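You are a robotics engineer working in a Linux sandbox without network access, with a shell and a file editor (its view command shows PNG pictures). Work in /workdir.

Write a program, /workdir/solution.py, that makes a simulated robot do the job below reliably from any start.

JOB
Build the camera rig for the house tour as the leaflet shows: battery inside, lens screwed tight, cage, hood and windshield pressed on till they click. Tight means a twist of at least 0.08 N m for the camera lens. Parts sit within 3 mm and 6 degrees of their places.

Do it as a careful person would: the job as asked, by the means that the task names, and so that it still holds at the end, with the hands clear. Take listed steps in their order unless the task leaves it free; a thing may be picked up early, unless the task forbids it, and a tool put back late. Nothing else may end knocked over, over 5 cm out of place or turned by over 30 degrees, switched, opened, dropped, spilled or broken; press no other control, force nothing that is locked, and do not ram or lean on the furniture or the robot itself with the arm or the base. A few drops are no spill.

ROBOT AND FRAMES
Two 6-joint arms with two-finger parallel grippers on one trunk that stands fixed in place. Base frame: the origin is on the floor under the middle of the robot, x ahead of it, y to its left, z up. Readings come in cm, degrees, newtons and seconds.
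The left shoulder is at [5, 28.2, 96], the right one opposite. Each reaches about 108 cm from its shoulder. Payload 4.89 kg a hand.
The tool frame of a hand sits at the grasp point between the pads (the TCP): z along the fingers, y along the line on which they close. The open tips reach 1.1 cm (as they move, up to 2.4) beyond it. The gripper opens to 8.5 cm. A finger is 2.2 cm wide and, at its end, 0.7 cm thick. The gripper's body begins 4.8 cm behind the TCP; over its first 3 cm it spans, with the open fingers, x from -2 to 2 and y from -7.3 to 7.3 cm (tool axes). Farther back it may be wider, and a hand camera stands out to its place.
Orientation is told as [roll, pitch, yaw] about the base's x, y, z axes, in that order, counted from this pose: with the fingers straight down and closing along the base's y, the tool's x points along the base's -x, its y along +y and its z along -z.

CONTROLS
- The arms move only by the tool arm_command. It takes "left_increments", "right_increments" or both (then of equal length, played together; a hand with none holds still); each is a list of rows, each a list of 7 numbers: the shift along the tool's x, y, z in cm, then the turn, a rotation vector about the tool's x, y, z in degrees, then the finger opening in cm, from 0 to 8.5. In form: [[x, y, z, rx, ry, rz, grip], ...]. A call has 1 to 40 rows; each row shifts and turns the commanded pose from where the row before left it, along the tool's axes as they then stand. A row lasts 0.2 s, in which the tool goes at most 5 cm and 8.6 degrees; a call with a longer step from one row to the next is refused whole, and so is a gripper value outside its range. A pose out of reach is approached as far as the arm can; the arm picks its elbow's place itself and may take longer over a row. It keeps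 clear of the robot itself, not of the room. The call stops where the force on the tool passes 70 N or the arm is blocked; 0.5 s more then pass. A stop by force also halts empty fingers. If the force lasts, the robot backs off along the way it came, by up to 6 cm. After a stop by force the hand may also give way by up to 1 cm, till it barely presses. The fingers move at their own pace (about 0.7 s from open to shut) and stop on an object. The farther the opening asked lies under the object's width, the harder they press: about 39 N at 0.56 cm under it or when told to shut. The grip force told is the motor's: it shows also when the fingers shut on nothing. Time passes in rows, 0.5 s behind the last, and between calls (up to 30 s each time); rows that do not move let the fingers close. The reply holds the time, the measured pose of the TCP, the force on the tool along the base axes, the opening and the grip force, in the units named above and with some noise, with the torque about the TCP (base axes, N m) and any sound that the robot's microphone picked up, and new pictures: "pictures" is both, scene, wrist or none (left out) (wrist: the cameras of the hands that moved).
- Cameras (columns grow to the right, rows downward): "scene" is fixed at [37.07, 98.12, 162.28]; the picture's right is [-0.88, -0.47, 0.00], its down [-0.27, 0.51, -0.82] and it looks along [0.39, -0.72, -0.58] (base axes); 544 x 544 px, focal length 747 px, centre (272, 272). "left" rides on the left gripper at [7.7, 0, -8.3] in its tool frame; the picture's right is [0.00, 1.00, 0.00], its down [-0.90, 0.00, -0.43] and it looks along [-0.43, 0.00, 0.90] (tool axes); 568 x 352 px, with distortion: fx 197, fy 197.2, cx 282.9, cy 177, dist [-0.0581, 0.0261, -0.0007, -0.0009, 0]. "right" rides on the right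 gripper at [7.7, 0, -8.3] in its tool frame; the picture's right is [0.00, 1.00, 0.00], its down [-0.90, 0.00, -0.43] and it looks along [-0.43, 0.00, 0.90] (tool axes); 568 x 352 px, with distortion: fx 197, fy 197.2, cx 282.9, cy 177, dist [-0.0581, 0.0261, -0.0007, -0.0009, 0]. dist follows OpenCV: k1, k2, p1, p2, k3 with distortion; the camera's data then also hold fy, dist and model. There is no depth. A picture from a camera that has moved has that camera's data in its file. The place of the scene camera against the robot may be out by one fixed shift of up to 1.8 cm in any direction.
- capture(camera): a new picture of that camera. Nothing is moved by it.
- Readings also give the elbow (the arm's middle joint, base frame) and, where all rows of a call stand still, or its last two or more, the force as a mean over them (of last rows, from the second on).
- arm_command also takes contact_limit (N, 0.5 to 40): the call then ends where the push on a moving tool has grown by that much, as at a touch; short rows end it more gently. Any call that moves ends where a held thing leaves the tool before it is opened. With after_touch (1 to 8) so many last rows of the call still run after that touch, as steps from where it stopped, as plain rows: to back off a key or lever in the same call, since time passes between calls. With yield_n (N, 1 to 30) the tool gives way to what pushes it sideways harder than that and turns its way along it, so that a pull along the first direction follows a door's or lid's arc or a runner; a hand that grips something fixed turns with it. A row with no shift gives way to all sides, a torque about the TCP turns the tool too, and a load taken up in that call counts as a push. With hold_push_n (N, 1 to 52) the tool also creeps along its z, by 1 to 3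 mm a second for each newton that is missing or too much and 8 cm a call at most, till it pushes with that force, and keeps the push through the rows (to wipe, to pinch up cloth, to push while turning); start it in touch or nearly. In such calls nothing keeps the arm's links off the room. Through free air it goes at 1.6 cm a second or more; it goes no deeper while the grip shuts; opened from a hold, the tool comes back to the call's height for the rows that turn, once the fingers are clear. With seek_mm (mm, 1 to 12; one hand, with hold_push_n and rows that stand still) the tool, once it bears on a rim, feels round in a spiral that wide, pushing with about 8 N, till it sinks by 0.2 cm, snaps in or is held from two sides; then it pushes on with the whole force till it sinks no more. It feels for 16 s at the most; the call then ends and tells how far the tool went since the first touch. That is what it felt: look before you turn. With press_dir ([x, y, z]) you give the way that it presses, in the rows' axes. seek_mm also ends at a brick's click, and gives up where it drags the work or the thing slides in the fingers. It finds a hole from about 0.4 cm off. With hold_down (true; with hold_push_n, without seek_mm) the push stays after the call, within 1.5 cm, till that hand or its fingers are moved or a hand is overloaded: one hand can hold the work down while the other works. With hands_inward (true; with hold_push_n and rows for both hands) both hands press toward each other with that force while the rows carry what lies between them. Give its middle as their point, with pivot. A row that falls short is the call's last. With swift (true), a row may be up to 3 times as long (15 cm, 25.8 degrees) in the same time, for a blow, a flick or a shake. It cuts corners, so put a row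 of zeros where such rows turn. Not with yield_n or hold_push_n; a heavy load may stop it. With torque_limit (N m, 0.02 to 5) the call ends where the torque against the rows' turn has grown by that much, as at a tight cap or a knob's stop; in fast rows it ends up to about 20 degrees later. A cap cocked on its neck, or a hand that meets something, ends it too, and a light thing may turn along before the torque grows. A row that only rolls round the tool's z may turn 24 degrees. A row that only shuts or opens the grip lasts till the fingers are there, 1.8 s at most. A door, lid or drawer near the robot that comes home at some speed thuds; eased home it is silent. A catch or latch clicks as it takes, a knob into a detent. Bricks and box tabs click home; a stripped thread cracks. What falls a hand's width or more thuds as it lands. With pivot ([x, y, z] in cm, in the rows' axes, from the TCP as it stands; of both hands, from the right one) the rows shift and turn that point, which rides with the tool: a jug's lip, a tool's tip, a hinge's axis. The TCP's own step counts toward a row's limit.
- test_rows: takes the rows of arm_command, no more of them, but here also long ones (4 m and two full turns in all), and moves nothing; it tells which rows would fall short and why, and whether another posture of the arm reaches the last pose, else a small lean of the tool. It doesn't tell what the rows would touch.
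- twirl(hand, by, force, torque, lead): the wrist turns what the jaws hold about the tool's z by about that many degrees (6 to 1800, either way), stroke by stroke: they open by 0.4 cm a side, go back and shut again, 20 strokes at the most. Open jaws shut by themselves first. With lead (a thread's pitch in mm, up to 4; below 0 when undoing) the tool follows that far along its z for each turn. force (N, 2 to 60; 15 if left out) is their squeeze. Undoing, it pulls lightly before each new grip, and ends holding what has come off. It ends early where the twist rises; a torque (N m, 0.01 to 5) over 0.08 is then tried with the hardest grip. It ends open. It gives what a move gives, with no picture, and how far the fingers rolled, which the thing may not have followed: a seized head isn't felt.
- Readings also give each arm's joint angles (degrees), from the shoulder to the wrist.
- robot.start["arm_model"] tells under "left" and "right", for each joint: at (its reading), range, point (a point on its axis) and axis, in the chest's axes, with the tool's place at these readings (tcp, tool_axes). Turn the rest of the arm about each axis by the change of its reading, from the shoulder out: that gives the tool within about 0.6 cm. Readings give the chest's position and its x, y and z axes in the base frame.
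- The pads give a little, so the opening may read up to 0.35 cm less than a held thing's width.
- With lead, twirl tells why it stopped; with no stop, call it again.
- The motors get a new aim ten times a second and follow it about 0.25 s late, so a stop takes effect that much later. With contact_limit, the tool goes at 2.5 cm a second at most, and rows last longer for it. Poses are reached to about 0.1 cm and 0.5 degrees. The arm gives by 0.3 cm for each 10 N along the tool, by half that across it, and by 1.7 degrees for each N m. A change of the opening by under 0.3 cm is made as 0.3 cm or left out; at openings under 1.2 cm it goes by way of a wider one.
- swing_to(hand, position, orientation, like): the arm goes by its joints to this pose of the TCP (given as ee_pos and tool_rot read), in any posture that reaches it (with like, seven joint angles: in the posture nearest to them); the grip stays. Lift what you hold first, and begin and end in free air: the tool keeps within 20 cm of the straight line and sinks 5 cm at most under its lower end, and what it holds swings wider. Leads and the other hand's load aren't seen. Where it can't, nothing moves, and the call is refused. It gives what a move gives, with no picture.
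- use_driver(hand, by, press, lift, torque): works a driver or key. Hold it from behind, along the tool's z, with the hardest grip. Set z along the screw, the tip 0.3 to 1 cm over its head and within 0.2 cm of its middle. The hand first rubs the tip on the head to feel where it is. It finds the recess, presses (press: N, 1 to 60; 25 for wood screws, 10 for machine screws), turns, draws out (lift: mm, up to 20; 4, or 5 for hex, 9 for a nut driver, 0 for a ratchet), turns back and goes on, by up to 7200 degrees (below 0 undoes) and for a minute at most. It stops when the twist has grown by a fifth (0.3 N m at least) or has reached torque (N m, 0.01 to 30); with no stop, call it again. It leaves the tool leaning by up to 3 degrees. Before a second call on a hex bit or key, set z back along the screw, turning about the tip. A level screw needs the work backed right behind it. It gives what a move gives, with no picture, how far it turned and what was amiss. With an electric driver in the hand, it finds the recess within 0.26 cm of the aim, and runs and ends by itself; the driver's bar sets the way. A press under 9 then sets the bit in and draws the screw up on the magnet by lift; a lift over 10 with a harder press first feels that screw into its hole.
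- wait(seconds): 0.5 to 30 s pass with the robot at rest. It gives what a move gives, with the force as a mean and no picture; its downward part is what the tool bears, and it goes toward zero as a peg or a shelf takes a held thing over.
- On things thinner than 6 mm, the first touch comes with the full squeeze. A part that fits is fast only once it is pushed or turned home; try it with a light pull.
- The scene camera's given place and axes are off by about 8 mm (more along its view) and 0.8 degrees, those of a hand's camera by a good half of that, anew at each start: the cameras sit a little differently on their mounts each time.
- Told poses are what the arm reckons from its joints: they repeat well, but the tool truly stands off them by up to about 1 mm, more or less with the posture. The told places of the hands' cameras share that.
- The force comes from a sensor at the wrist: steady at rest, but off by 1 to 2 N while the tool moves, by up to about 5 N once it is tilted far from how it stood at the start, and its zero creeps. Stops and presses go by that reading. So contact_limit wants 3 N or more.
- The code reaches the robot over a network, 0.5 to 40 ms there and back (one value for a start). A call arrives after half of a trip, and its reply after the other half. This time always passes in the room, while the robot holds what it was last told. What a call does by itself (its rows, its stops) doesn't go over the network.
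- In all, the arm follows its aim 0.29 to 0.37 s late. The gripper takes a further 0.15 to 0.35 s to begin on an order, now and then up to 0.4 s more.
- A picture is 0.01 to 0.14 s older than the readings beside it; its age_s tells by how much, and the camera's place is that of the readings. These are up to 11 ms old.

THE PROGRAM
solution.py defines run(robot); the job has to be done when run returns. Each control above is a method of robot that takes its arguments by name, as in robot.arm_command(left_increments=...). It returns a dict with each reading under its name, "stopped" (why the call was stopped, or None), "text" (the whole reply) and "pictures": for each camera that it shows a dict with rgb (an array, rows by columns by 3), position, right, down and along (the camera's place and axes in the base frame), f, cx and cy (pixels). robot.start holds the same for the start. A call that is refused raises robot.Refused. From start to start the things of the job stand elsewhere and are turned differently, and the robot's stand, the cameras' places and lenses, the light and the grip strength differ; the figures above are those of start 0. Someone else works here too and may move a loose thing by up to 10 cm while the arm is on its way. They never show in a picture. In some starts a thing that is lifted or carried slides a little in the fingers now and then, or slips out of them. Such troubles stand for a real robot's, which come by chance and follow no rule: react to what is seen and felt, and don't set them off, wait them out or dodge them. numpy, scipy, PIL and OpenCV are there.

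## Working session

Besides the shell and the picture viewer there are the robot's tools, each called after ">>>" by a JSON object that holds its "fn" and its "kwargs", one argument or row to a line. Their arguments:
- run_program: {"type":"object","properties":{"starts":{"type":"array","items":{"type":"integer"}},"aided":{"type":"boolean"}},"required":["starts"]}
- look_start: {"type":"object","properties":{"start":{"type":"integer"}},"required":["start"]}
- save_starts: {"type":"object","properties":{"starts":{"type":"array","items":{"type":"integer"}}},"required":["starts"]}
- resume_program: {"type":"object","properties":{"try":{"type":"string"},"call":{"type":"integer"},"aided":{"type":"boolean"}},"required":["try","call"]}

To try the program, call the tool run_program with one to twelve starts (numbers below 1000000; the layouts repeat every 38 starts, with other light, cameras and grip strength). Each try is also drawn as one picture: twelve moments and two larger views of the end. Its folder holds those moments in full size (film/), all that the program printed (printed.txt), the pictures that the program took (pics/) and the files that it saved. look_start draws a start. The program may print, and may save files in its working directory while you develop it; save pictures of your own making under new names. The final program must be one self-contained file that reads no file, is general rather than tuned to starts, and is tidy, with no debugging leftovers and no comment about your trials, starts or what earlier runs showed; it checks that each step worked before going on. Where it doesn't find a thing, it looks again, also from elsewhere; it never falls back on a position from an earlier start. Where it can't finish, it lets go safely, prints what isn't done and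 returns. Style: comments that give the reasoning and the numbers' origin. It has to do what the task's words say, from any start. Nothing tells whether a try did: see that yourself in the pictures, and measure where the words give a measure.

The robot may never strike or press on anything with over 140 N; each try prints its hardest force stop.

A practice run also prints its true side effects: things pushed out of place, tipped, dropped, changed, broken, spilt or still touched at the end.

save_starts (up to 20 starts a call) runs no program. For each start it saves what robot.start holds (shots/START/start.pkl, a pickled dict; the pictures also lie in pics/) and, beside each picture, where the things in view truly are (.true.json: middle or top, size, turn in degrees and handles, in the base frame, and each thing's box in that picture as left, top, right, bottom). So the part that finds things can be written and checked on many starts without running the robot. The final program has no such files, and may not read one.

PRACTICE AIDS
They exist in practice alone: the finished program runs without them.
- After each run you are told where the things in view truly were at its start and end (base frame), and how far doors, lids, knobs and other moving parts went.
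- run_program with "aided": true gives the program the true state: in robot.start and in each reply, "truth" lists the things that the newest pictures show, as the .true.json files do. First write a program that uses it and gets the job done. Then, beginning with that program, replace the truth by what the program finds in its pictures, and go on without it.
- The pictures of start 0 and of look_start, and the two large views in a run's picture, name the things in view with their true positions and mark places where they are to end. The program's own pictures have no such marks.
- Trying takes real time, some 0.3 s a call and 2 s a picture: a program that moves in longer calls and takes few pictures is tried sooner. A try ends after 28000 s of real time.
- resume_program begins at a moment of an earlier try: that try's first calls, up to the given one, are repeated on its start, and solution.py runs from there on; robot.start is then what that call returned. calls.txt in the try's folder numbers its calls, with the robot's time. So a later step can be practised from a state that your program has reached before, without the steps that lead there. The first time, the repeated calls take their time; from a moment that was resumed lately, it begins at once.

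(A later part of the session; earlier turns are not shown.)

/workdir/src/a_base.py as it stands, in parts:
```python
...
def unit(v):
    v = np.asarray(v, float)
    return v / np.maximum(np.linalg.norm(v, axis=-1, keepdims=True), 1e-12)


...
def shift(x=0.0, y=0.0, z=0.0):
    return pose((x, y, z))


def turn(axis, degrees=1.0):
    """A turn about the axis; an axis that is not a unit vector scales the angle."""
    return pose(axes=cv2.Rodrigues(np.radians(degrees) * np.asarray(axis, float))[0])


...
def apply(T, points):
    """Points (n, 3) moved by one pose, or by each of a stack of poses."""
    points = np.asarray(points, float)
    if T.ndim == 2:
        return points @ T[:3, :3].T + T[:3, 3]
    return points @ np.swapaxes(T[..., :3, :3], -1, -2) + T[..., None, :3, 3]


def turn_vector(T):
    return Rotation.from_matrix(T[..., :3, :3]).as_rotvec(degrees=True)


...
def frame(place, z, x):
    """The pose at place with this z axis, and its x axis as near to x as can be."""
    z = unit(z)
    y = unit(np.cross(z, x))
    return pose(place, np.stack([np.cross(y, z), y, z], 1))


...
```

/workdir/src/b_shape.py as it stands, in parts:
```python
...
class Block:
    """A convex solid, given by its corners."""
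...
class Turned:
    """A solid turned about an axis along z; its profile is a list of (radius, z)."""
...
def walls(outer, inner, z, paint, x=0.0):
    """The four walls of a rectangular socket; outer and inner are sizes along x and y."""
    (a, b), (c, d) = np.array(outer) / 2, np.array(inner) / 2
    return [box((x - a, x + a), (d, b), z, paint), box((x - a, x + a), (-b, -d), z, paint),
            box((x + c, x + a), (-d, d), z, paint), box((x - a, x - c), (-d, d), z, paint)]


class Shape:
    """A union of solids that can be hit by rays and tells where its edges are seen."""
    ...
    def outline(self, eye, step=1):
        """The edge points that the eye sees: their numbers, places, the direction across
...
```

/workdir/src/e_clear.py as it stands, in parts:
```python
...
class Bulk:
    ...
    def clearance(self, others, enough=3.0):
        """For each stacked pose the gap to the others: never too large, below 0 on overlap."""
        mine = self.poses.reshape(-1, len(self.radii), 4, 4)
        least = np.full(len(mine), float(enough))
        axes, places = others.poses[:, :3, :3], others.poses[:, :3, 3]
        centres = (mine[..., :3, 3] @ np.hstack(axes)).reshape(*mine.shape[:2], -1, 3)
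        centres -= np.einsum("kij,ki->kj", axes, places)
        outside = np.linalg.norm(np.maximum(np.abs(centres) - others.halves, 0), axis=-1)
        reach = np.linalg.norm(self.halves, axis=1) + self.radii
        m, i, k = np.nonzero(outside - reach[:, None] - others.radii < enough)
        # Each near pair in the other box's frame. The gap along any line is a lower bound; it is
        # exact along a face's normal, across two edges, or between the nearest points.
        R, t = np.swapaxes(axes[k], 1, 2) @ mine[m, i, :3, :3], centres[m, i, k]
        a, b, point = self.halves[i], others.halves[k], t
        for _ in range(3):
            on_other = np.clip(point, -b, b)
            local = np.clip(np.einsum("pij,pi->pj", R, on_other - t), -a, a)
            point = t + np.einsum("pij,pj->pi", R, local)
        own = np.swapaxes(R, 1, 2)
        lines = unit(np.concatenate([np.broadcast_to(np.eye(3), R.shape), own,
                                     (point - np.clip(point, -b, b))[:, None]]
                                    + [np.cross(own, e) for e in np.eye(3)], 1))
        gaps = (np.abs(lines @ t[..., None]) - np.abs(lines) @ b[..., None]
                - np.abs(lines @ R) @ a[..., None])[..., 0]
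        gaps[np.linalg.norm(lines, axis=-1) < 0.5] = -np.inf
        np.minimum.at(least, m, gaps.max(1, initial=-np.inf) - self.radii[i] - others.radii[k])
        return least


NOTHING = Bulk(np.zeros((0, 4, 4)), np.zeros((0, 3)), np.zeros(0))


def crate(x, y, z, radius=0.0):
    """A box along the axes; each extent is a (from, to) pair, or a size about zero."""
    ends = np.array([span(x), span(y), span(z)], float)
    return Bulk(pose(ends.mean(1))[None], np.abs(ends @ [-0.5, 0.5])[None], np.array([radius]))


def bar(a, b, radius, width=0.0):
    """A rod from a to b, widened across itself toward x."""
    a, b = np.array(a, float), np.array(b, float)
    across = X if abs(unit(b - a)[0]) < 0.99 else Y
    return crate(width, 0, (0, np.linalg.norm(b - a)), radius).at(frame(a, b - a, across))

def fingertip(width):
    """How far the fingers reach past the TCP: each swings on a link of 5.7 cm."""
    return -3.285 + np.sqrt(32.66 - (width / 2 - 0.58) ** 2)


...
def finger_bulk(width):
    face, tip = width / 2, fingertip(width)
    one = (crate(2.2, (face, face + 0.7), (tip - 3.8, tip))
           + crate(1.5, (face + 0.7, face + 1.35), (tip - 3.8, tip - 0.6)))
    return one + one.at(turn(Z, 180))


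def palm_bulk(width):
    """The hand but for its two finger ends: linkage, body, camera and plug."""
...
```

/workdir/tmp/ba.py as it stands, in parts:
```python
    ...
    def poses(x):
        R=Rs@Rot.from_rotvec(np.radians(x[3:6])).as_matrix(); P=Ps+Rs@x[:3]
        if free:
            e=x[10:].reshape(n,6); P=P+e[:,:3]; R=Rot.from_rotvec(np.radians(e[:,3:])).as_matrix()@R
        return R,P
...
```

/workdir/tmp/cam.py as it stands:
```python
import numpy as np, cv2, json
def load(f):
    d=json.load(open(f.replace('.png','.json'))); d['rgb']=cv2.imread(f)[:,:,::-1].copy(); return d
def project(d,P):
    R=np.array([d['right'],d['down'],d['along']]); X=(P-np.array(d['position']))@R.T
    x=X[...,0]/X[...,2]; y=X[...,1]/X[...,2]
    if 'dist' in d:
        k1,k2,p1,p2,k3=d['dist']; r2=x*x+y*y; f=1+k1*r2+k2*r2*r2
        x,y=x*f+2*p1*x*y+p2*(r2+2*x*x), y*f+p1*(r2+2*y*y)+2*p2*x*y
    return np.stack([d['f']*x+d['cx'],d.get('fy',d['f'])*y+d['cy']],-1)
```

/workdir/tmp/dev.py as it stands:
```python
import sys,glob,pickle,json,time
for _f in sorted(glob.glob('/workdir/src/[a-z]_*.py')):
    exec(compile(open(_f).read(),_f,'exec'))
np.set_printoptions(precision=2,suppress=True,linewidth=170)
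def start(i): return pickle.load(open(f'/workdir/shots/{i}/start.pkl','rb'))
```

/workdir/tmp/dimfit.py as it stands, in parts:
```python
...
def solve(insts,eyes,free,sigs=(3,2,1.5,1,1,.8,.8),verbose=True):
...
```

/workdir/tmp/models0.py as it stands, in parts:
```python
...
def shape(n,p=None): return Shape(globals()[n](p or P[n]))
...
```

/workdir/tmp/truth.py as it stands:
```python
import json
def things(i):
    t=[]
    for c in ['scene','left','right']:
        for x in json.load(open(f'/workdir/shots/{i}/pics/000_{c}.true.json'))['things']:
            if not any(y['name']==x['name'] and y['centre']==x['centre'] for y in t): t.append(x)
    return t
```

```bash
cd /workdir && cat > src/c_parts.py <<'EOF'


# ----------------------------------------------------------------------------------------------
# The things of the job. Sizes are measured from close pictures and with the gripper's jaws.
# ----------------------------------------------------------------------------------------------

TABLE_TOP, BOARD_TOP = 74.0, 74.8
(BLACK, GREY, PALE, METAL, RED, BLUE, GLASS, GREEN, ORANGE, YELLOW, PANEL, PAPER, BOARD, TABLE,
 WOOD, ROOM) = range(16)        # paints; WOOD is table or board, ROOM anything at all


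def tripod_solids():
    """The origin is on the table under the column; the single leg points back, along +y."""
    solids = walls((3.56, 2.96), (2.5, 1.9), (5.2, 10.0), BLACK)
    solids += [box(3.56, 2.96, (4.0, 5.2), BLACK),
               Turned([(0, 2.4), (2.4, 2.4), (2.4, 4.0), (0, 4.0)], BLACK)]
    leg = [(r, y, z) for r, width, heights in ((1.5, 2.24, (2.2, 3.83)), (9.23, 1.42, (0.4, 1.08)))
           for y in span(width) for z in heights]
    return solids + [Block(apply(turn(Z, a), leg), GREY) for a in (90, 210, 330)]


def cage_solids():
    """The origin is under the skirt; the round socket is at -x, the square shoe at +x."""
    return (walls((4.58, 3.98), (3.66, 3.06), (0, 2.85), RED)
            + walls((3.66, 3.06), (2.8, 2.2), (1.15, 2.85), RED)
            + walls((6.48, 3.98), (5.73, 3.33), (3.4, 4.57), RED)
            + walls((2.38, 2.38), (1.48, 1.48), (3.4, 4.97), METAL, 6.9)
            + [box(16.4, 3.98, (2.85, 3.4), RED),
               Turned([(1.3, 3.4), (1.3, 5.18), (0.86, 5.18), (0.86, 3.4)], BLACK, (-6.7, 0))])


def camera_solids():
    """The origin is on the back; the lens mount faces +z, the red button +y."""
    button = [(1.7 + 0.52 * np.cos(a), y, 1.58 + 0.52 * np.sin(a))
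              for a in np.radians(np.arange(22.5, 360, 45)) for y in (2.7, 2.8)]
    return [box(5.6, 5.54, (0, 3.19), PALE), box(4.37, (-1.31, 2.36), (-0.02, 0), BLACK),
            Turned([(1.64, 3.19), (1.64, 3.2), (0, 3.2)], BLACK, (0, 0.57)),
            Turned([(1.19, 3.2), (1.19, 3.62), (0, 3.62)], METAL, (0, 0.57)),
            Turned([(0.82, 3.62), (0.82, 3.72), (0, 3.72)], GREEN, (0, 0.57)), Block(button, RED)]


def light_solids():
    """The origin is under the foot; the panel and the rails for the filter face -y."""
    solids = [box(1.38, 1.38, (0, 2.16), BLACK), box(5.38, (-1.0, 1.16), (2.16, 6.44), BLACK),
              box(4.75, (-1.7, -1.0), (2.16, 2.55), BLACK),
              box(4.75, (-1.7, -1.41), (2.55, 2.89), BLACK),
              box(4.0, (-1.02, -1.0), (2.86, 6.26), PANEL)]
    for side in (1, -1):
        solids += [box((side * 2.375, side * 2.69), (-1.7, -1.0), (2.16, 6.44), BLACK),
                   box((side * 2.04, side * 2.375), (-1.7, -1.41), (2.89, 6.44), BLACK)]
    return solids


def ring(outer, inner, top, centre):
    return Turned([(outer, 0.8), (outer, top), (inner, top), (inner, 0.8)], BOARD, centre)


SOLIDS = {
    "tripod": tripod_solids(),
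    "battery": [box(2.4, 1.8, (0, 6.2), BLUE)],
    "cage": cage_solids(),
    "camera": camera_solids(),
    "lens": [Turned([(0, 0.65), (1.22, 0.65), (1.22, 0), (1.61, 0), (1.66, 0.8), (1.66, 2.28),
                     (1.33, 2.28), (1.33, 3.0), (1.1, 3.0)], BLACK),
             Turned([(1.1, 3.0), (0, 3.05)], GLASS)],
    "hood": [Turned([(1.45, 0), (1.81, 0), (1.81, 0.72), (2.04, 0.72), (2.04, 2.0), (1.68, 2.0),
                     (1.68, 0.8), (1.45, 0.8), (1.45, 0)], GREY)],
    "light": light_solids(),
    "filter": [Block([(side * x, y, z) for side in (1, -1) for y in span(0.28)
                      for x, z in ((2.3, 0), (2.3, 4.82), (1.91, 5.32))], ORANGE)],
    "microphone": [Turned([(0, 0), (0.77, 0), (0.77, 3.82)], BLACK),
                   Turned([(0, 3.82), (1.1, 3.82), (1.1, 4.25), (0.8, 4.25), (0.8, 7.85),
                           (0.6, 8.15), (0, 8.15)], METAL)],
    "windshield": [Turned([(0, 3.9), (0.85, 3.9), (0.85, 0), (1.4, 0), (1.69, 0.42), (1.69, 4.14),
                           (1.55, 4.79), (1.18, 5.39), (0, 5.7)], YELLOW)],
    "left board": [box(24, 25, (0, 0.8), BOARD)],
    "right board": [box(24, 25, (0, 0.8), BOARD)],
    "leaflet": [Block([(x, y, z) for x in span(42.0) for y, z in ((-9.6, 0), (9.6, 0), (9.6, 26.5))],
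                      PAPER)],
}

# One finger's end, seen from its tip's middle on the gripping face: rubber, plate and backing.
PAD = [Block([(side * x, y, z) for side in (1, -1) for y in layer
              for x, z in ((1.095, -3.76), (1.095, -0.48), (0.95, -0.14), (0.61, 0))], paint)
       for layer, paint in (((0, 0.15), BLACK), ((0.15, 0.67), GREY))]
PAD += [box(2.6, (0.2, 1.6), (-6, -3.77), BLACK),
        Block([(x, y, z) for x in span(1.38) for y, z in (
            (0.67, -3.76), (1.35, -3.76), (1.35, -1.16), (1.15, -0.66), (0.67, -0.66))], BLACK)]
EOF
git mv 2>/dev/null; mv src/c_view.py tmp/old_c_view.py
cat > src/f_view.py <<'EOF'


# ----------------------------------------------------------------------------------------------
# Pictures
# ----------------------------------------------------------------------------------------------

# Where a hand's camera is meant to sit in the tool frame (x: picture's right, z: its view).
CAMERA_MOUNT = frame((7.7, 0, -8.3), (-0.4304, 0, 0.9026), Y)


class Eye:
    """A hand's camera: its lens, how it sits off its told place, and its colour cast."""

    def __init__(self, picture):
        self.size = np.array(np.shape(picture["rgb"])[1::-1])
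        self.focal = np.array([picture["f"], picture.get("fy", picture["f"])])
        self.centre = np.array([picture["cx"], picture["cy"]])
        self.dist = np.array(picture.get("dist", np.zeros(5)), float)
        self.error = np.eye(4)
        self.gain = np.ones(3, np.float32)
        # One ray for each square of 2 x 2 pixels, in the camera's own frame.
        grid = np.stack(np.meshgrid(*(np.arange(0.5, n, 2) for n in self.size)), -1)
        flat = cv2.undistortPointsIter(((grid - self.centre) / self.focal).reshape(-1, 1, 2),
                                       np.eye(3), self.dist, None, None, (3, 20, 1e-7))[:, 0]
        self.rays, self.grid_shape = unit(np.c_[flat, np.ones(len(flat))]), grid.shape[:2]

    def pixels(self, points):
        """Where points in the camera's own frame are seen (OpenCV's lens model)."""
        depth = np.maximum(points[..., 2], 0.5)
        x, y = (np.clip(points[..., i] / depth, -2, 2) for i in (0, 1))
        k1, k2, p1, p2, k3 = self.dist.tolist()
        r2 = x * x + y * y
        near = np.minimum(r2, 3.2)      # the model holds only out to the picture's corners
        scale = 1 + near * (k1 + near * (k2 + near * k3))
        return self.centre + self.focal * np.stack(
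            [x * scale + 2 * p1 * x * y + p2 * (r2 + 2 * x * x),
             y * scale + 2 * p2 * x * y + p1 * (r2 + 2 * y * y)], -1)

    def inside(self, pixels, margin=0):
        return ((pixels >= margin) & (pixels <= self.size - 1 - margin)).all(-1)


class View:
    """One picture, with the robot as it stood in it."""

    def __init__(self, picture, eye, robot_bulk, pads):
        self.rgb = np.asarray(picture["rgb"], np.uint8)
        self.told = frame(np.array(picture["position"]), picture["along"], picture["right"])
        self.eye, self.robot_bulk, self.pads = eye, robot_bulk, pads
        self.arm_error = np.eye(4)
        self.drawn = {}

    @property
    def pose(self):
        return self.told @ self.arm_error @ self.eye.error

    def project(self, points):
        return self.eye.pixels(apply(inv(self.pose), points))
EOF
python3 - <<'EOF'
s=open('/workdir/src/e_clear.py').read()
s=s.replace('''        return least


NOTHING''','''        return least

    def cast(self, eye, rays):
        """For unit rays from the eye: the distance to the first box that does not hold the eye."""
        depth = np.full(len(rays), np.inf)
        for T, half, radius in zip(self.poses.reshape(-1, 4, 4), self.halves, self.radii):
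            toward, half = T[:3, 3] - eye, half + radius
            near = np.flatnonzero(toward @ toward - (rays @ toward) ** 2 < half @ half)
            slope = rays[near] @ T[:3, :3] + 1e-12
            middle, reach = toward @ T[:3, :3] / slope, half / np.abs(slope)
            first = (middle - reach).max(1)
            hit = (first < (middle + reach).min(1)) & (first > 0)
            depth[near[hit]] = np.minimum(depth[near[hit]], first[hit])
        return depth


NOTHING''')
open('/workdir/src/e_clear.py','w').write(s)
EOF
cat > src/g_fit.py <<'EOF'


# ----------------------------------------------------------------------------------------------
# Fine fitting: things and cameras are moved till the models' edges lie on those in the pictures
# ----------------------------------------------------------------------------------------------

PAD_SHAPE = Shape(PAD)


class Freedom:
    """A way in which some things may be off together: sigma holds how far, in cm along and in
    degrees about the axes of the pivot."""

    def __init__(self, things, pivot, sigma):
        self.things, self.pivot, self.sigma = things, pivot.copy(), np.array(sigma, float)
        self.moved = np.zeros(6)

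    def move(self, step):
        self.moved += step
        D = self.pivot @ small_move(step) @ inv(self.pivot)
        self.pivot = D @ self.pivot
        for thing in self.things:
            thing.pose = D @ thing.pose


def small_move(step):
    return pose(step[:3], turn(step[3:])[:3, :3])


def loose(thing, cm=1.0, degrees=10.0):
    return Freedom([thing], thing.pose @ pose(thing.shape.middle), [cm] * 3 + [degrees] * 3)


def standing(things, cm=1.0, degrees=10.0):
    """Flat on the table: free to slide and turn, but hardly to lift or lean."""
    return Freedom(things, things[0].pose, [cm, cm, 0.01, 0.05, 0.05, degrees])


def hidden(eye, points, bulk, things):
    """Which of the points the robot's bulk or one of the things hides from the eye."""
    distance, rays = np.linalg.norm(points - eye, axis=1), unit(points - eye)
    depth = bulk.cast(eye, rays)
    for thing in things:
        back = inv(thing.pose)
        depth = np.minimum(depth, thing.shape.cast(apply(back, eye), rays @ back[:3, :3].T)[0])
    return depth < distance - 0.1


class Edges:
    """The edge points of one shape that one view should show."""

    def __init__(self, view, shape, T, bulk, others):
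        eye, self.view = view.pose[:3, 3], view
        distance = np.linalg.norm(apply(T, shape.middle) - eye)
        step = 1 + int(distance / 25) + int(shape.radius / 12)      # about 3 pixels apart
        _, points, across, paints = shape.outline(apply(inv(T), eye), step)
        seen = view.eye.inside(view.project(apply(T, points)), 5)
        points, across = points[seen], across[seen]
        # An edge needs two free pixels on either side.
        aside = across * 2 * distance / view.eye.focal[0]
        seen = ~hidden(eye, apply(T, np.vstack([points - aside, points + aside])), bulk,
                       others).reshape(2, -1).any(0)
        self.points, self.across = points[seen], across[seen]

    def measure(self, T, sigma):
        """For each point: how many pixels across the edge the picture has it, how clearly, and
        how the point's pixel would follow a shift in the base frame."""
        points, view = apply(T, self.points), self.view
        pixels = view.project(points)
        slope = np.stack([view.project(points + 1e-3 * e) - pixels for e in (X, Y, Z)], -1) / 1e-3
        along = unit((slope @ np.cross(self.across @ T[:3, :3].T,
                                       points - view.pose[:3, 3])[..., None])[..., 0])
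        normal = along[:, ::-1] * [1, -1]
        offsets = np.arange(-3 * sigma - 1.5, 3 * sigma + 1.51, 0.5)
        line = (pixels[:, None] + offsets[:, None] * normal[:, None]).astype(np.float32)
        image = view.rgb.astype(np.float32) / 255
        profile = np.mean([cv2.remap(image, line + np.float32(k * along[:, None]), None,
                                     cv2.INTER_CUBIC, borderMode=cv2.BORDER_REPLICATE)
                           for k in (-1, 0, 1)], 0)
        change = 2 * np.linalg.norm(ndimage.gaussian_filter1d(profile, 1.2, 1, order=1), axis=2)
        contrast = change / (ndimage.gaussian_filter1d(profile.mean(2), 4, 1) + 0.1)
        # Of the steepest places take the nearest one that is clear; grain stays under 0.015.
        peak = (change[:, 1:-1] > change[:, :-2]) & (change[:, 1:-1] >= change[:, 2:])
        merit = peak * np.minimum(contrast[:, 1:-1], 0.12) * np.exp(
            -0.5 * (offsets[1:-1] / sigma) ** 2)
        k, each = merit.argmax(1) + 1, np.arange(len(points))
        before, top, after = (change[each, k + i] for i in (-1, 0, 1))
        between = np.clip(0.5 * (before - after) / np.minimum(before - 2 * top + after, -1e-9), -1, 1)
        clear = np.clip((contrast[each, k] - 0.015) / 0.08, 0, 1) * (merit.max(1) > 0)
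        return points, offsets[k] + 0.5 * between, clear, (normal[..., None] * slope).sum(1)


def lever(pivot, points, slope):
    """How the pixels follow a small move along and about the axes of the pivot."""
    slope = slope @ pivot[:3, :3]
    return np.c_[slope, np.radians(np.cross(apply(inv(pivot), points), slope))]


def fit(views, freedoms, scene, sigmas=(2, 1.5, 1, 0.8, 0.8), arm_error=0.05, calibrate=False):
    """Gauss-Newton on the edges, which are looked for within ever fewer pixels (sigmas).

    Each picture's own place may be off by arm_error cm. With calibrate, the cameras' seats on
    their mounts are found too, for which the finger pads in each picture serve as marks.
    Returns for each thing the share of its edges that the pictures show where they should be."""
    things = list(dict.fromkeys(thing for f in freedoms for thing in f.things))
    eyes = list(dict.fromkeys(view.eye for view in views)) if calibrate else []
    unknowns = freedoms + views + eyes
    column = {unknown: 6 * i + np.arange(6) for i, unknown in enumerate(unknowns)}
    spread = np.concatenate([f.sigma for f in freedoms]
                            + [[arm_error] * 3 + [2 * arm_error] * 3] * len(views)
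                            + [[0.5] * 3 + [1.0] * 3] * len(eyes))
    for view in views:
        view.arm_error = np.eye(4)
    for turn_number, sigma in enumerate(sigmas):
        if turn_number % 3 == 0:
            seen = [(thing, None, Edges(view, thing.shape, thing.pose, view.robot_bulk,
                                        [t for t in scene if t is not thing]))
                    for view in views for thing in things]
            seen += [(None, T, Edges(view, PAD_SHAPE, T, NOTHING, []))
                     for view in views if calibrate for T in view.pads]
        so_far = np.concatenate([f.moved for f in freedoms] + [
            np.r_[E[:3, 3], turn_vector(E)]
            for E in [view.arm_error for view in views] + [eye.error for eye in eyes]])
        H, b = np.diag(spread ** -2.0), -so_far / spread ** 2
        found = {thing: [] for thing in things}
        for thing, T, edges in seen:
            if len(edges.points) < 4:
                continue
            view = edges.view
            points, off, clear, slope = edges.measure(thing.pose if thing else T, sigma)
            levers = {f: lever(f.pivot, points, slope) for f in freedoms if thing in f.things}
            if thing:
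                levers[view] = -lever(view.pose, points, slope)
                found[thing].append(np.minimum(2 * clear, 1) * (np.abs(off) < 1))
            if calibrate:
                levers[view.eye] = -lever(view.pose, points, slope)
            J, at = np.hstack(list(levers.values())), np.concatenate([column[u] for u in levers])
            weight = clear / (1 + (off / (0.6 * sigma)) ** 2) * (1.0 if thing else 0.15)
            H[np.ix_(at, at)] += J.T @ (J * weight[:, None])
            b[at] += J.T @ (weight * off)
        step = np.linalg.solve(H, b)
        for f in freedoms:
            f.move(step[column[f]])
        for view in views:
            view.arm_error = view.arm_error @ small_move(step[column[view]])
        for eye in eyes:
            eye.error = eye.error @ small_move(step[column[eye]])
    return {thing: np.concatenate(shares + [np.zeros(5)]).mean() for thing, shares in found.items()}
EOF
cat > tmp/sv.py <<'EOF'
from dev import *
import cam as camio, os
from truth import things
TN={'tripod':'tripod grip','battery':'battery pack','cage':'camera cage','camera':'video camera','lens':'camera lens','hood':'lens hood','light':'video light','filter':'light filter','microphone':'microphone','windshield':'foam windshield'}
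def raw(i):
    run=f'/workdir/runs/010_start{i}'
    log=json.load(open(run+'/log.json')); fs=sorted(glob.glob(run+'/pics/*.png'))[3:]
    return [(l[0],camio.load(f),np.array(l[1]),l[2],np.array(l[3])) for f,l in zip(fs,log)]
def pads_of(T,w): return [T@turn(Z,a)@shift(0,w/2,fingertip(w)) for a in (0,180)]
def survey(i):
    st=start(i); eyes={s:Eye(st['pictures'][s]) for s in ('left','right')}
    return [View(d,eyes[s],(finger_bulk(w)+palm_bulk(w)).at(T),pads_of(T,w)) for s,d,T,w,q in raw(i)],eyes
def grid(ims,cols,out='/workdir/tmp/a.png'):
    ims=list(ims); ims+=[np.zeros_like(ims[0])]*(-len(ims)%cols)
    cv2.imwrite(out,np.vstack([np.hstack(ims[i:i+cols]) for i in range(0,len(ims),cols)])[:,:,::-1])
def overlay(v,sh,T,n=300,half=None,draw=True):
    C=inv(v.pose)@T; c=apply(C,sh.middle); half=half or sh.radius*1.1
    F=frame(c,c,X); u,w=np.meshgrid(np.linspace(-half,half,n),np.linspace(-half,half,n))
    m=v.eye.pixels(apply(F,np.stack([u,w,0*u],-1))).astype(np.float32)
    im=(255*(cv2.remap(v.rgb,m[...,0],m[...,1],cv2.INTER_CUBIC)/255.)**.7).astype(np.uint8)
    if draw:
        idx,pts,ac,pa=sh.outline(inv(C)[:3,3]); q=apply(inv(F)@C,pts); D_=np.linalg.norm(c); q=q[:,:2]*(D_/(D_+q[:,2:]))
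        for a in (q+half)/(2*half)*(n-1): cv2.circle(im,(int(a[0]*16),int(a[1]*16)),12,(0,255,0),-1,cv2.LINE_AA,4)
    return im
class Th:
    def __init__(s,name,T): s.name=name; s.shape=SH[name]; s.pose=T
SH={n:Shape(s) for n,s in SOLIDS.items()}
def true_things(i):
    out={}
    for t in things(i):
        n={v:k for k,v in TN.items()}.get(t['name'])
        if t['name']=='parts board': n='left board' if t['centre'][1]>0 else 'right board'; out[n]=Th(n,pose((*t['centre'][:2],74))@turn(Z,t['yaw'])); continue
        if n and t['tilt']<4:
            T=pose(t['centre'])@turn(Z,t['yaw'])@pose(-SH[n].middle)
            if n=='tripod': T[2,3]=74
            out[n]=Th(n,T)
    return out
EOF
cd tmp; cat > t5.py <<'EOF'
from sv import *
cal={}; ims=[]
for i in range(12):
    t=time.time(); V,eyes=survey(i); T=true_things(i); S=list(T.values())
    fr=[standing([x],.1,.5) if x.name!='filter' else loose(x,.2,3) for x in S]
    r=fit(V,fr,S,(5,4,3,2,1.5,1,1,.8,.8),calibrate=True)
    print(i,'%.1fs'%(time.time()-t),*[np.r_[e.error[:3,3],turn_vector(e.error)] for e in eyes.values()],' '.join('%s %.2f'%(k.name[:4],v) for k,v in r.items()))
    cal[i]=({s:e.error for s,e in eyes.items()},{n:x.pose for n,x in T.items()},[v.arm_error for v in V])
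pickle.dump(cal,open('cal.pkl','wb'))
EOF
python3 t5.py
```

```text
0 3.4s [ 0.15 -0.03 -0.06 -0.16 -0.03  0.12] [ 0.04  0.15 -0.26 -0.02  0.15  0.02] trip 0.83 batt 0.91 came 0.90 ligh 0.74 filt 0.65 micr 0.85 cage 0.86 wind 0.63 righ 0.76
1 2.5s [0.17 0.   0.04 0.37 0.08 0.3 ] [-0.06  0.24  0.19 -0.19  0.22 -0.01] trip 0.83 batt 0.92 ligh 0.87 filt 0.67 cage 0.87 lens 0.80 hood 0.79 wind 0.81 left 0.91
2 2.1s [ 0.16 -0.08  0.07 -0.37  0.13  0.28] [ 0.08 -0.21 -0.28 -0.06  0.06  0.37] trip 0.93 batt 0.94 ligh 0.85 filt 0.73 lens 0.82 hood 0.79 wind 0.82 righ 0.93 left 0.85
3 2.6s [-0.02  0.02  0.28 -0.28  0.22 -0.11] [-0.02 -0.18 -0.3  -0.33  0.05 -0.08] trip 0.64 batt 0.52 came 0.73 ligh 0.65 filt 0.70 micr 0.71 cage 0.66 lens 0.68 hood 0.58 wind 0.65
4 2.6s [-0.04  0.19 -0.07 -0.18  0.11  0.34] [-0.08 -0.09  0.19 -0.21  0.    0.18] trip 0.81 ligh 0.86 filt 0.80 micr 0.93 cage 0.65 hood 0.80 wind 0.70 left 0.78 righ 0.90
5 2.4s [-0.    0.02 -0.08  0.15  0.64  0.54] [ 0.09  0.22  0.09 -0.54 -0.31  0.05] trip 0.86 batt 0.73 ligh 0.88 filt 0.69 micr 0.90 cage 0.66 hood 0.62 righ 0.88 left 0.75
6 2.8s [-0.06  0.27  0.4   0.14  0.28 -0.04] [ 0.06 -0.09 -0.3  -0.26  0.25  0.04] trip 0.86 batt 0.92 came 0.91 ligh 0.82 filt 0.67 micr 0.84 cage 0.85 hood 0.65 wind 0.58 left 0.86 righ 0.82
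7 2.3s [ 0.12  0.03  0.03 -0.36 -0.05 -0.49] [ 0.23 -0.01 -0.04 -0.61  0.07  0.47] trip 0.88 batt 0.92 came 0.91 ligh 0.88 filt 0.72 micr 0.87 lens 0.76 wind 0.62 left 0.87 righ 0.89
8 2.8s [ 0.    0.13 -0.14 -0.23 -0.19  0.17] [ 0.19 -0.03  0.3  -0.4   0.1  -0.46] trip 0.89 batt 0.91 came 0.89 ligh 0.84 filt 0.49 micr 0.88 cage 0.84 lens 0.75 hood 0.80 wind 0.81 righ 0.86 left 0.87
9 2.7s [-0.1  -0.15 -0.17 -0.47  0.44 -0.13] [ 0.1   0.06 -0.21 -0.17 -0.25 -0.35] trip 0.88 batt 0.91 came 0.91 ligh 0.84 filt 0.70 micr 0.85 cage 0.85 hood 0.66 wind 0.70 righ 0.82 left 0.88
10 2.7s [-0.02  0.05  0.22  0.01  0.31 -0.  ] [ 0.04 -0.23  0.01 -0.06 -0.04 -0.4 ] trip 0.78 batt 0.73 came 0.74 ligh 0.87 filt 0.78 micr 0.91 cage 0.80 lens 0.79 hood 0.87 wind 0.77 righ 0.90
11 2.1s [ 0.08 -0.04  0.03 -0.07  0.31  0.27] [-0.    0.05 -0.15  0.09  0.23  0.26] trip 0.62 ligh 0.42 filt 0.53 micr 0.50 cage 0.73 lens 0.57 hood 0.50 righ 0.50
```

```bash
cd /workdir && ls -la . src tmp && wc -l src/*.py && cat src/a_base.py src/b_shape.py
```

```text
.:
total 36
drwxr-xr-x  8 agent agent 4096 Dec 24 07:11 .
drwxr-xr-x 22 root  root  4096 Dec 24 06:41 ..
drwxr-xr-x  2 agent agent 4096 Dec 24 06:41 pics
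drwxr-xr-x 39 agent agent 4096 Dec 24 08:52 runs
drwxr-xr-x 40 agent agent 4096 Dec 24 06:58 shots
-rw-r--r--  1 agent agent 1121 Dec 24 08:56 solution.py
drwxr-xr-x  2 agent agent 4096 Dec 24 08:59 src
drwxr-xr-x  3 agent agent 4096 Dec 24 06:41 start0
drwxr-xr-x  3 agent agent 4096 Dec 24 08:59 tmp

src:
total 52
drwxr-xr-x 2 agent agent 4096 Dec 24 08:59 .
drwxr-xr-x 8 agent agent 4096 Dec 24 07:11 ..
-rw-r--r-- 1 agent agent 2575 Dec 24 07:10 a_base.py
-rw-r--r-- 1 agent agent 8131 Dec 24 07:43 b_shape.py
-rw-r--r-- 1 agent agent 4792 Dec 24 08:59 c_parts.py
-rw-r--r-- 1 agent agent 4041 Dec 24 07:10 d_kin.py
-rw-r--r-- 1 agent agent 6178 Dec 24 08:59 e_clear.py
-rw-r--r-- 1 agent agent 2653 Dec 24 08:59 f_view.py
-rw-r--r-- 1 agent agent 7755 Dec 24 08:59 g_fit.py

tmp:
total 20384
drwxr-xr-x 3 agent agent    4096 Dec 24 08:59 .
drwxr-xr-x 8 agent agent    4096 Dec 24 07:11 ..
drwxr-xr-x 2 agent agent    4096 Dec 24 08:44 __pycache__
-rw-r--r-- 1 agent agent 1117010 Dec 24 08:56 a.png
-rw-r--r-- 1 agent agent 1282143 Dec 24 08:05 b.png
-rw-r--r-- 1 agent agent    3133 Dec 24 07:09 ba.py
-rw-r--r-- 1 agent agent   50304 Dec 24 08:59 cal.pkl
-rw-r--r-- 1 agent agent     515 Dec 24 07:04 cam.py
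-rw-r--r-- 1 agent agent     820 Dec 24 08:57 cov.py
-rw-r--r-- 1 agent agent    1383 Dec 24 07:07 crops.py
-rw-r--r-- 1 agent agent     272 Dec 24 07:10 dev.py
-rw-r--r-- 1 agent agent    6254 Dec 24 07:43 dimfit.py
-rw-r--r-- 1 agent agent    3345 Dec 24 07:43 dims.json
-rw-r--r-- 1 agent agent    5134 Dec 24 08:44 exp.py
-rw-r--r-- 1 agent agent     382 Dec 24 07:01 explore1.py
-rw-r--r-- 1 agent agent     762 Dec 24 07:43 eyes.pkl
-rw-r--r-- 1 agent agent    1787 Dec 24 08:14 hand0.py
-rw-r--r-- 1 agent agent    1747 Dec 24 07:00 kin.py
-rw-r--r-- 1 agent agent    5031 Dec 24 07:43 models0.py
-rw-r--r-- 1 agent agent    1845 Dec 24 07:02 mot.py
-rw-r--r-- 1 agent agent    2090 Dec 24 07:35 old_c_view.py
-rw-r--r-- 1 agent agent    1054 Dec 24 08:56 ortho.py
-rw-r--r-- 1 agent agent 2967792 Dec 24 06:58 scenes0.png
-rw-r--r-- 1 agent agent 3039367 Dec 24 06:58 scenes12.png
-rw-r--r-- 1 agent agent 3092737 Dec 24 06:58 scenes18.png
-rw-r--r-- 1 agent agent 3020028 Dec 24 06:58 scenes24.png
-rw-r--r-- 1 agent agent 3078407 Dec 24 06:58 scenes30.png
-rw-r--r-- 1 agent agent 3068919 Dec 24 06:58 scenes6.png
-rw-r--r-- 1 agent agent     579 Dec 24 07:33 show2.py
-rw-r--r-- 1 agent agent    1329 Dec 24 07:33 show3.py
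-rw-r--r-- 1 agent agent    1121 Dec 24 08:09 survey_prog.py
-rw-r--r-- 1 agent agent    2225 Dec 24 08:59 sv.py
-rw-r--r-- 1 agent agent     324 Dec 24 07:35 t1.py
-rw-r--r-- 1 agent agent    1237 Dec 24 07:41 t2.py
-rw-r--r-- 1 agent agent    2362 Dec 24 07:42 t3.py
-rw-r--r-- 1 agent agent    2614 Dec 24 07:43 t4.py
-rw-r--r-- 1 agent agent     567 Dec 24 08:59 t5.py
-rw-r--r-- 1 agent agent     276 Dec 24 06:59 truth.py
   89 src/a_base.py
  151 src/b_shape.py
   88 src/c_parts.py
   80 src/d_kin.py
  121 src/e_clear.py
   58 src/f_view.py
  148 src/g_fit.py
  735 total
import itertools

import cv2
import numpy as np
from scipy import ndimage
from scipy.spatial import ConvexHull
from scipy.spatial.transform import Rotation

# ----------------------------------------------------------------------------------------------
# Poses: 4 x 4 matrices, lengths in cm, angles in degrees
# ----------------------------------------------------------------------------------------------

X, Y, Z = np.eye(3)
FINGERS_DOWN = np.diag([-1.0, 1.0, -1.0])       # the tool's axes at roll = pitch = yaw = 0


def unit(v):
    v = np.asarray(v, float)
    return v / np.maximum(np.linalg.norm(v, axis=-1, keepdims=True), 1e-12)


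def pose(place=(0, 0, 0), axes=None):
    T = np.eye(4)
    T[:3, 3] = place
    if axes is not None:
        T[:3, :3] = axes
    return T


def shift(x=0.0, y=0.0, z=0.0):
    return pose((x, y, z))


def turn(axis, degrees=1.0):
    """A turn about the axis; an axis that is not a unit vector scales the angle."""
    return pose(axes=cv2.Rodrigues(np.radians(degrees) * np.asarray(axis, float))[0])


def inv(T):
    return pose(-T[:3, :3].T @ T[:3, 3], T[:3, :3].T)


def apply(T, points):
    """Points (n, 3) moved by one pose, or by each of a stack of poses."""
    points = np.asarray(points, float)
    if T.ndim == 2:
        return points @ T[:3, :3].T + T[:3, 3]
    return points @ np.swapaxes(T[..., :3, :3], -1, -2) + T[..., None, :3, 3]


def turn_vector(T):
    return Rotation.from_matrix(T[..., :3, :3]).as_rotvec(degrees=True)


def angle_between(a, b):
    return np.degrees(np.arccos(np.clip((unit(a) * unit(b)).sum(-1), -1, 1)))


def angle_about(axis, a, b):
    """The signed angle from a to b, seen along the unit axis."""
    flat = (a * b).sum(-1) - (a * axis).sum(-1) * (b * axis).sum(-1)
    return np.degrees(np.arctan2((np.cross(a, b) * axis).sum(-1), flat))


def align(a, b):
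    """The shortest turn that takes direction a to direction b."""
    return turn(unit(np.cross(a, b)), angle_between(a, b))


def frame(place, z, x):
    """The pose at place with this z axis, and its x axis as near to x as can be."""
    z = unit(z)
    y = unit(np.cross(z, x))
    return pose(place, np.stack([np.cross(y, z), y, z], 1))


def blend(A, B, share):
    between = pose(A[:3, 3] + share * (B[:3, 3] - A[:3, 3]), A[:3, :3])
    return between @ turn(turn_vector(inv(A) @ B), share)


def gap(A, B):
    """The distance and the angle between two poses."""
    return np.linalg.norm(A[:3, 3] - B[:3, 3]), np.linalg.norm(turn_vector(inv(A) @ B))


def wrap(degrees):
    return (degrees + 180) % 360 - 180


# ----------------------------------------------------------------------------------------------
# Solids: what a thing should look like from a given eye point
# ----------------------------------------------------------------------------------------------

class Block:
    """A convex solid, given by its corners."""

    def __init__(self, corners, paint):
        self.corners, self.paint = np.array(corners, float), paint
        hull = ConvexHull(self.corners)
        self.planes = np.unique(hull.equations.round(7), axis=0)
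        on = np.abs(self.corners @ self.planes[:, :3].T + self.planes[:, 3]) < 1e-5
        self.edges = [(self.corners[i], self.corners[j])
                      for i, j in itertools.combinations(hull.vertices, 2)
                      if (on[i] & on[j]).sum() >= 2]


class Turned:
    """A solid turned about an axis along z; its profile is a list of (radius, z)."""

    def __init__(self, profile, paint, centre=(0, 0)):
        self.profile, self.paint, self.centre = np.array(profile, float), paint, centre


def span(size):
    return (-size / 2, size / 2) if np.isscalar(size) else size


def box(x, y, z, paint):
    """Each extent is a (from, to) pair, or a size about zero."""
    return Block(list(itertools.product(span(x), span(y), span(z))), paint)


def walls(outer, inner, z, paint, x=0.0):
    """The four walls of a rectangular socket; outer and inner are sizes along x and y."""
    (a, b), (c, d) = np.array(outer) / 2, np.array(inner) / 2
    return [box((x - a, x + a), (d, b), z, paint), box((x - a, x + a), (-b, -d), z, paint),
            box((x + c, x + a), (-d, d), z, paint), box((x - a, x - c), (-d, d), z, paint)]


class Shape:
    """A union of solids that can be hit by rays and tells where its edges are seen."""

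    SPACING = 0.237     # between the points on an edge: 2 to 4 pixels at the usual distances

    def __init__(self, solids):
        self.blocks = [s for s in solids if isinstance(s, Block)]
        self.turned = [s for s in solids if isinstance(s, Turned)]
        most = max([len(b.planes) for b in self.blocks], default=1)
        self.planes = np.array([np.resize(b.planes, (most, 4)) for b in self.blocks])
        self.planes = self.planes.reshape(-1, most, 4)
        self.cones = np.array([[*s.centre, *a, *(b - a)] for s in self.turned
                               for a, b in zip(s.profile, s.profile[1:])]).reshape(-1, 6)
        self.paints = np.array([b.paint for b in self.blocks]
                               + [s.paint for s in self.turned for _ in s.profile[1:]])
        points, tangents = [], []
        for a, b in (edge for block in self.blocks for edge in block.edges):
            share = self.shares(np.linalg.norm(b - a))
            points.append(a + share[:, None] * (b - a))
            tangents.append(np.tile(unit(b - a), (len(share), 1)))
        for s in self.turned:
            for radius, z in np.unique(s.profile[s.profile[:, 0] > 0], axis=0):
                a = 2 * np.pi * self.shares(2 * np.pi * radius)
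                points.append(np.c_[radius * np.cos(a), radius * np.sin(a), 0 * a] + [*s.centre, z])
                tangents.append(np.c_[-np.sin(a), np.cos(a), 0 * a])
        self.points, self.tangents = np.vstack(points), np.vstack(tangents)
        self.sides = np.array([[cx, cy, r + s * dr, z + s * dz, dr, dz]
                               for cx, cy, r, z, dr, dz in self.cones if abs(dz) > 0.05
                               for s in self.shares(np.hypot(dr, dz))]).reshape(-1, 6)
        self.low, self.high = self.points.min(0), self.points.max(0)
        self.middle = (self.low + self.high) / 2
        self.radius = np.linalg.norm(self.points - self.middle, axis=1).max() + 0.1

    def shares(self, length):
        count = int(length / self.SPACING) + 1
        return (np.arange(count) + 0.5) / count

    def cast(self, eye, rays):
        """For unit rays from the eye: distance to the first surface, its normal, its paint."""
        depth, normal = np.full(len(rays), np.inf), np.zeros((len(rays), 3))
        paint = np.full(len(rays), -1)
        toward = self.middle - eye
        near = np.flatnonzero(toward @ toward - (rays @ toward) ** 2 < self.radius ** 2)
        rays, each = rays[near], np.arange(len(near))
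        if len(near) and self.blocks:
            slope = (rays @ self.planes[..., :3].reshape(-1, 3).T + 1e-12).reshape(
                len(rays), *self.planes.shape[:2])
            t = -(self.planes[..., :3] @ eye + self.planes[..., 3]) / slope
            entering = np.where(slope < 0, t, -np.inf)
            first = entering.max(2)
            first[(first > np.where(slope > 0, t, np.inf).min(2)) | (first < 0)] = np.inf
            which = first.argmin(1)
            depth[near], paint[near] = first[each, which], self.paints[which]
            normal[near] = self.planes[which, entering[each, which].argmax(1), :3]
        if len(near) and len(self.cones):
            cx, cy, r, z, dr, dz = self.cones.T
            climb = rays[:, 2:] + 1e-9
            u, v = rays[:, :1] / climb, rays[:, 1:2] / climb
            ax, ay = eye[0] - cx + u * (z - eye[2]), eye[1] - cy + v * (z - eye[2])
            a = (u * u + v * v) * dz * dz - dr * dr + 1e-12
            b = (ax * u + ay * v) * dz - r * dr
            with np.errstate(invalid="ignore"):
                root = np.sqrt(b * b - a * (ax * ax + ay * ay - r * r))
            s = np.stack([(-b - root) / a, (-b + root) / a])
            t = (z + s * dz - eye[2]) / climb
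            t = np.where((s >= 0) & (s <= 1) & (t > 0), t, np.inf).min(0)
            which = t.argmin(1)
            won = t[each, which] < depth[near]
            t, which, near = t[each, which][won], which[won], near[won]
            outward = unit(eye[:2] + t[:, None] * rays[won, :2] - self.cones[which, :2])
            n = unit(np.c_[outward * dz[which, None], -dr[which]])
            normal[near] = -n * np.sign((n * rays[won]).sum(1, keepdims=True))
            depth[near], paint[near] = t, self.paints[len(self.blocks) + which]
        paint[np.isinf(depth)] = -1
        return depth, normal, paint

    def contours(self, eye):
        """Points and tangents where the turned solids curve out of sight."""
        cx, cy, r, z, dr, dz = self.sides.T
        ex, ey = eye[0] - cx, eye[1] - cy
        with np.errstate(invalid="ignore"):
            half = np.arccos((r + (eye[2] - z) * dr / dz) / (np.hypot(ex, ey) + 1e-9))
        a = np.arctan2(ey, ex) + np.stack([half, -half])
        points = np.stack([cx + r * np.cos(a), cy + r * np.sin(a), z + 0 * a], -1)
        tangents = unit(np.stack([dr * np.cos(a), dr * np.sin(a), dz + 0 * a], -1))
        return points.reshape(-1, 3), tangents.reshape(-1, 3)

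    def outline(self, eye, step=1):
        """The edge points that the eye sees: their numbers, places, the direction across
        each edge, and the paints on its two sides (-1: whatever lies behind).

        A ray just to either side of a point tells whether something hides it, and whether it
        is an edge at all or only a seam between two solids."""
        points, tangents = (np.vstack(pair) for pair in
                            zip((self.points, self.tangents), self.contours(eye)))
        index = np.flatnonzero(~np.isnan(points[:, 0]))[::step]
        points, tangents = points[index], tangents[index]
        distance = np.linalg.norm(points - eye, axis=1)
        across = np.cross(tangents, unit(points - eye))
        end_on = np.linalg.norm(across, axis=1) < 0.3
        across = unit(across)
        rays = unit(np.vstack([points - 0.003 * across, points + 0.003 * across]) - eye)
        depth, normal, paint = (np.reshape(v, (2, len(points), *v.shape[1:]))
                                for v in self.cast(eye, rays))
        depth = np.minimum(depth - distance, 9.0)
        real = ((paint[0] != paint[1]) | (np.abs(depth[0] - depth[1]) > 0.3)
                | ((normal[0] * normal[1]).sum(1) < 0.75))
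        seen = real & ~end_on & (np.abs(depth.min(0)) < 0.3) & (depth.max(0) > -0.08)
        return index[seen], points[seen], across[seen], paint.T[seen]
```

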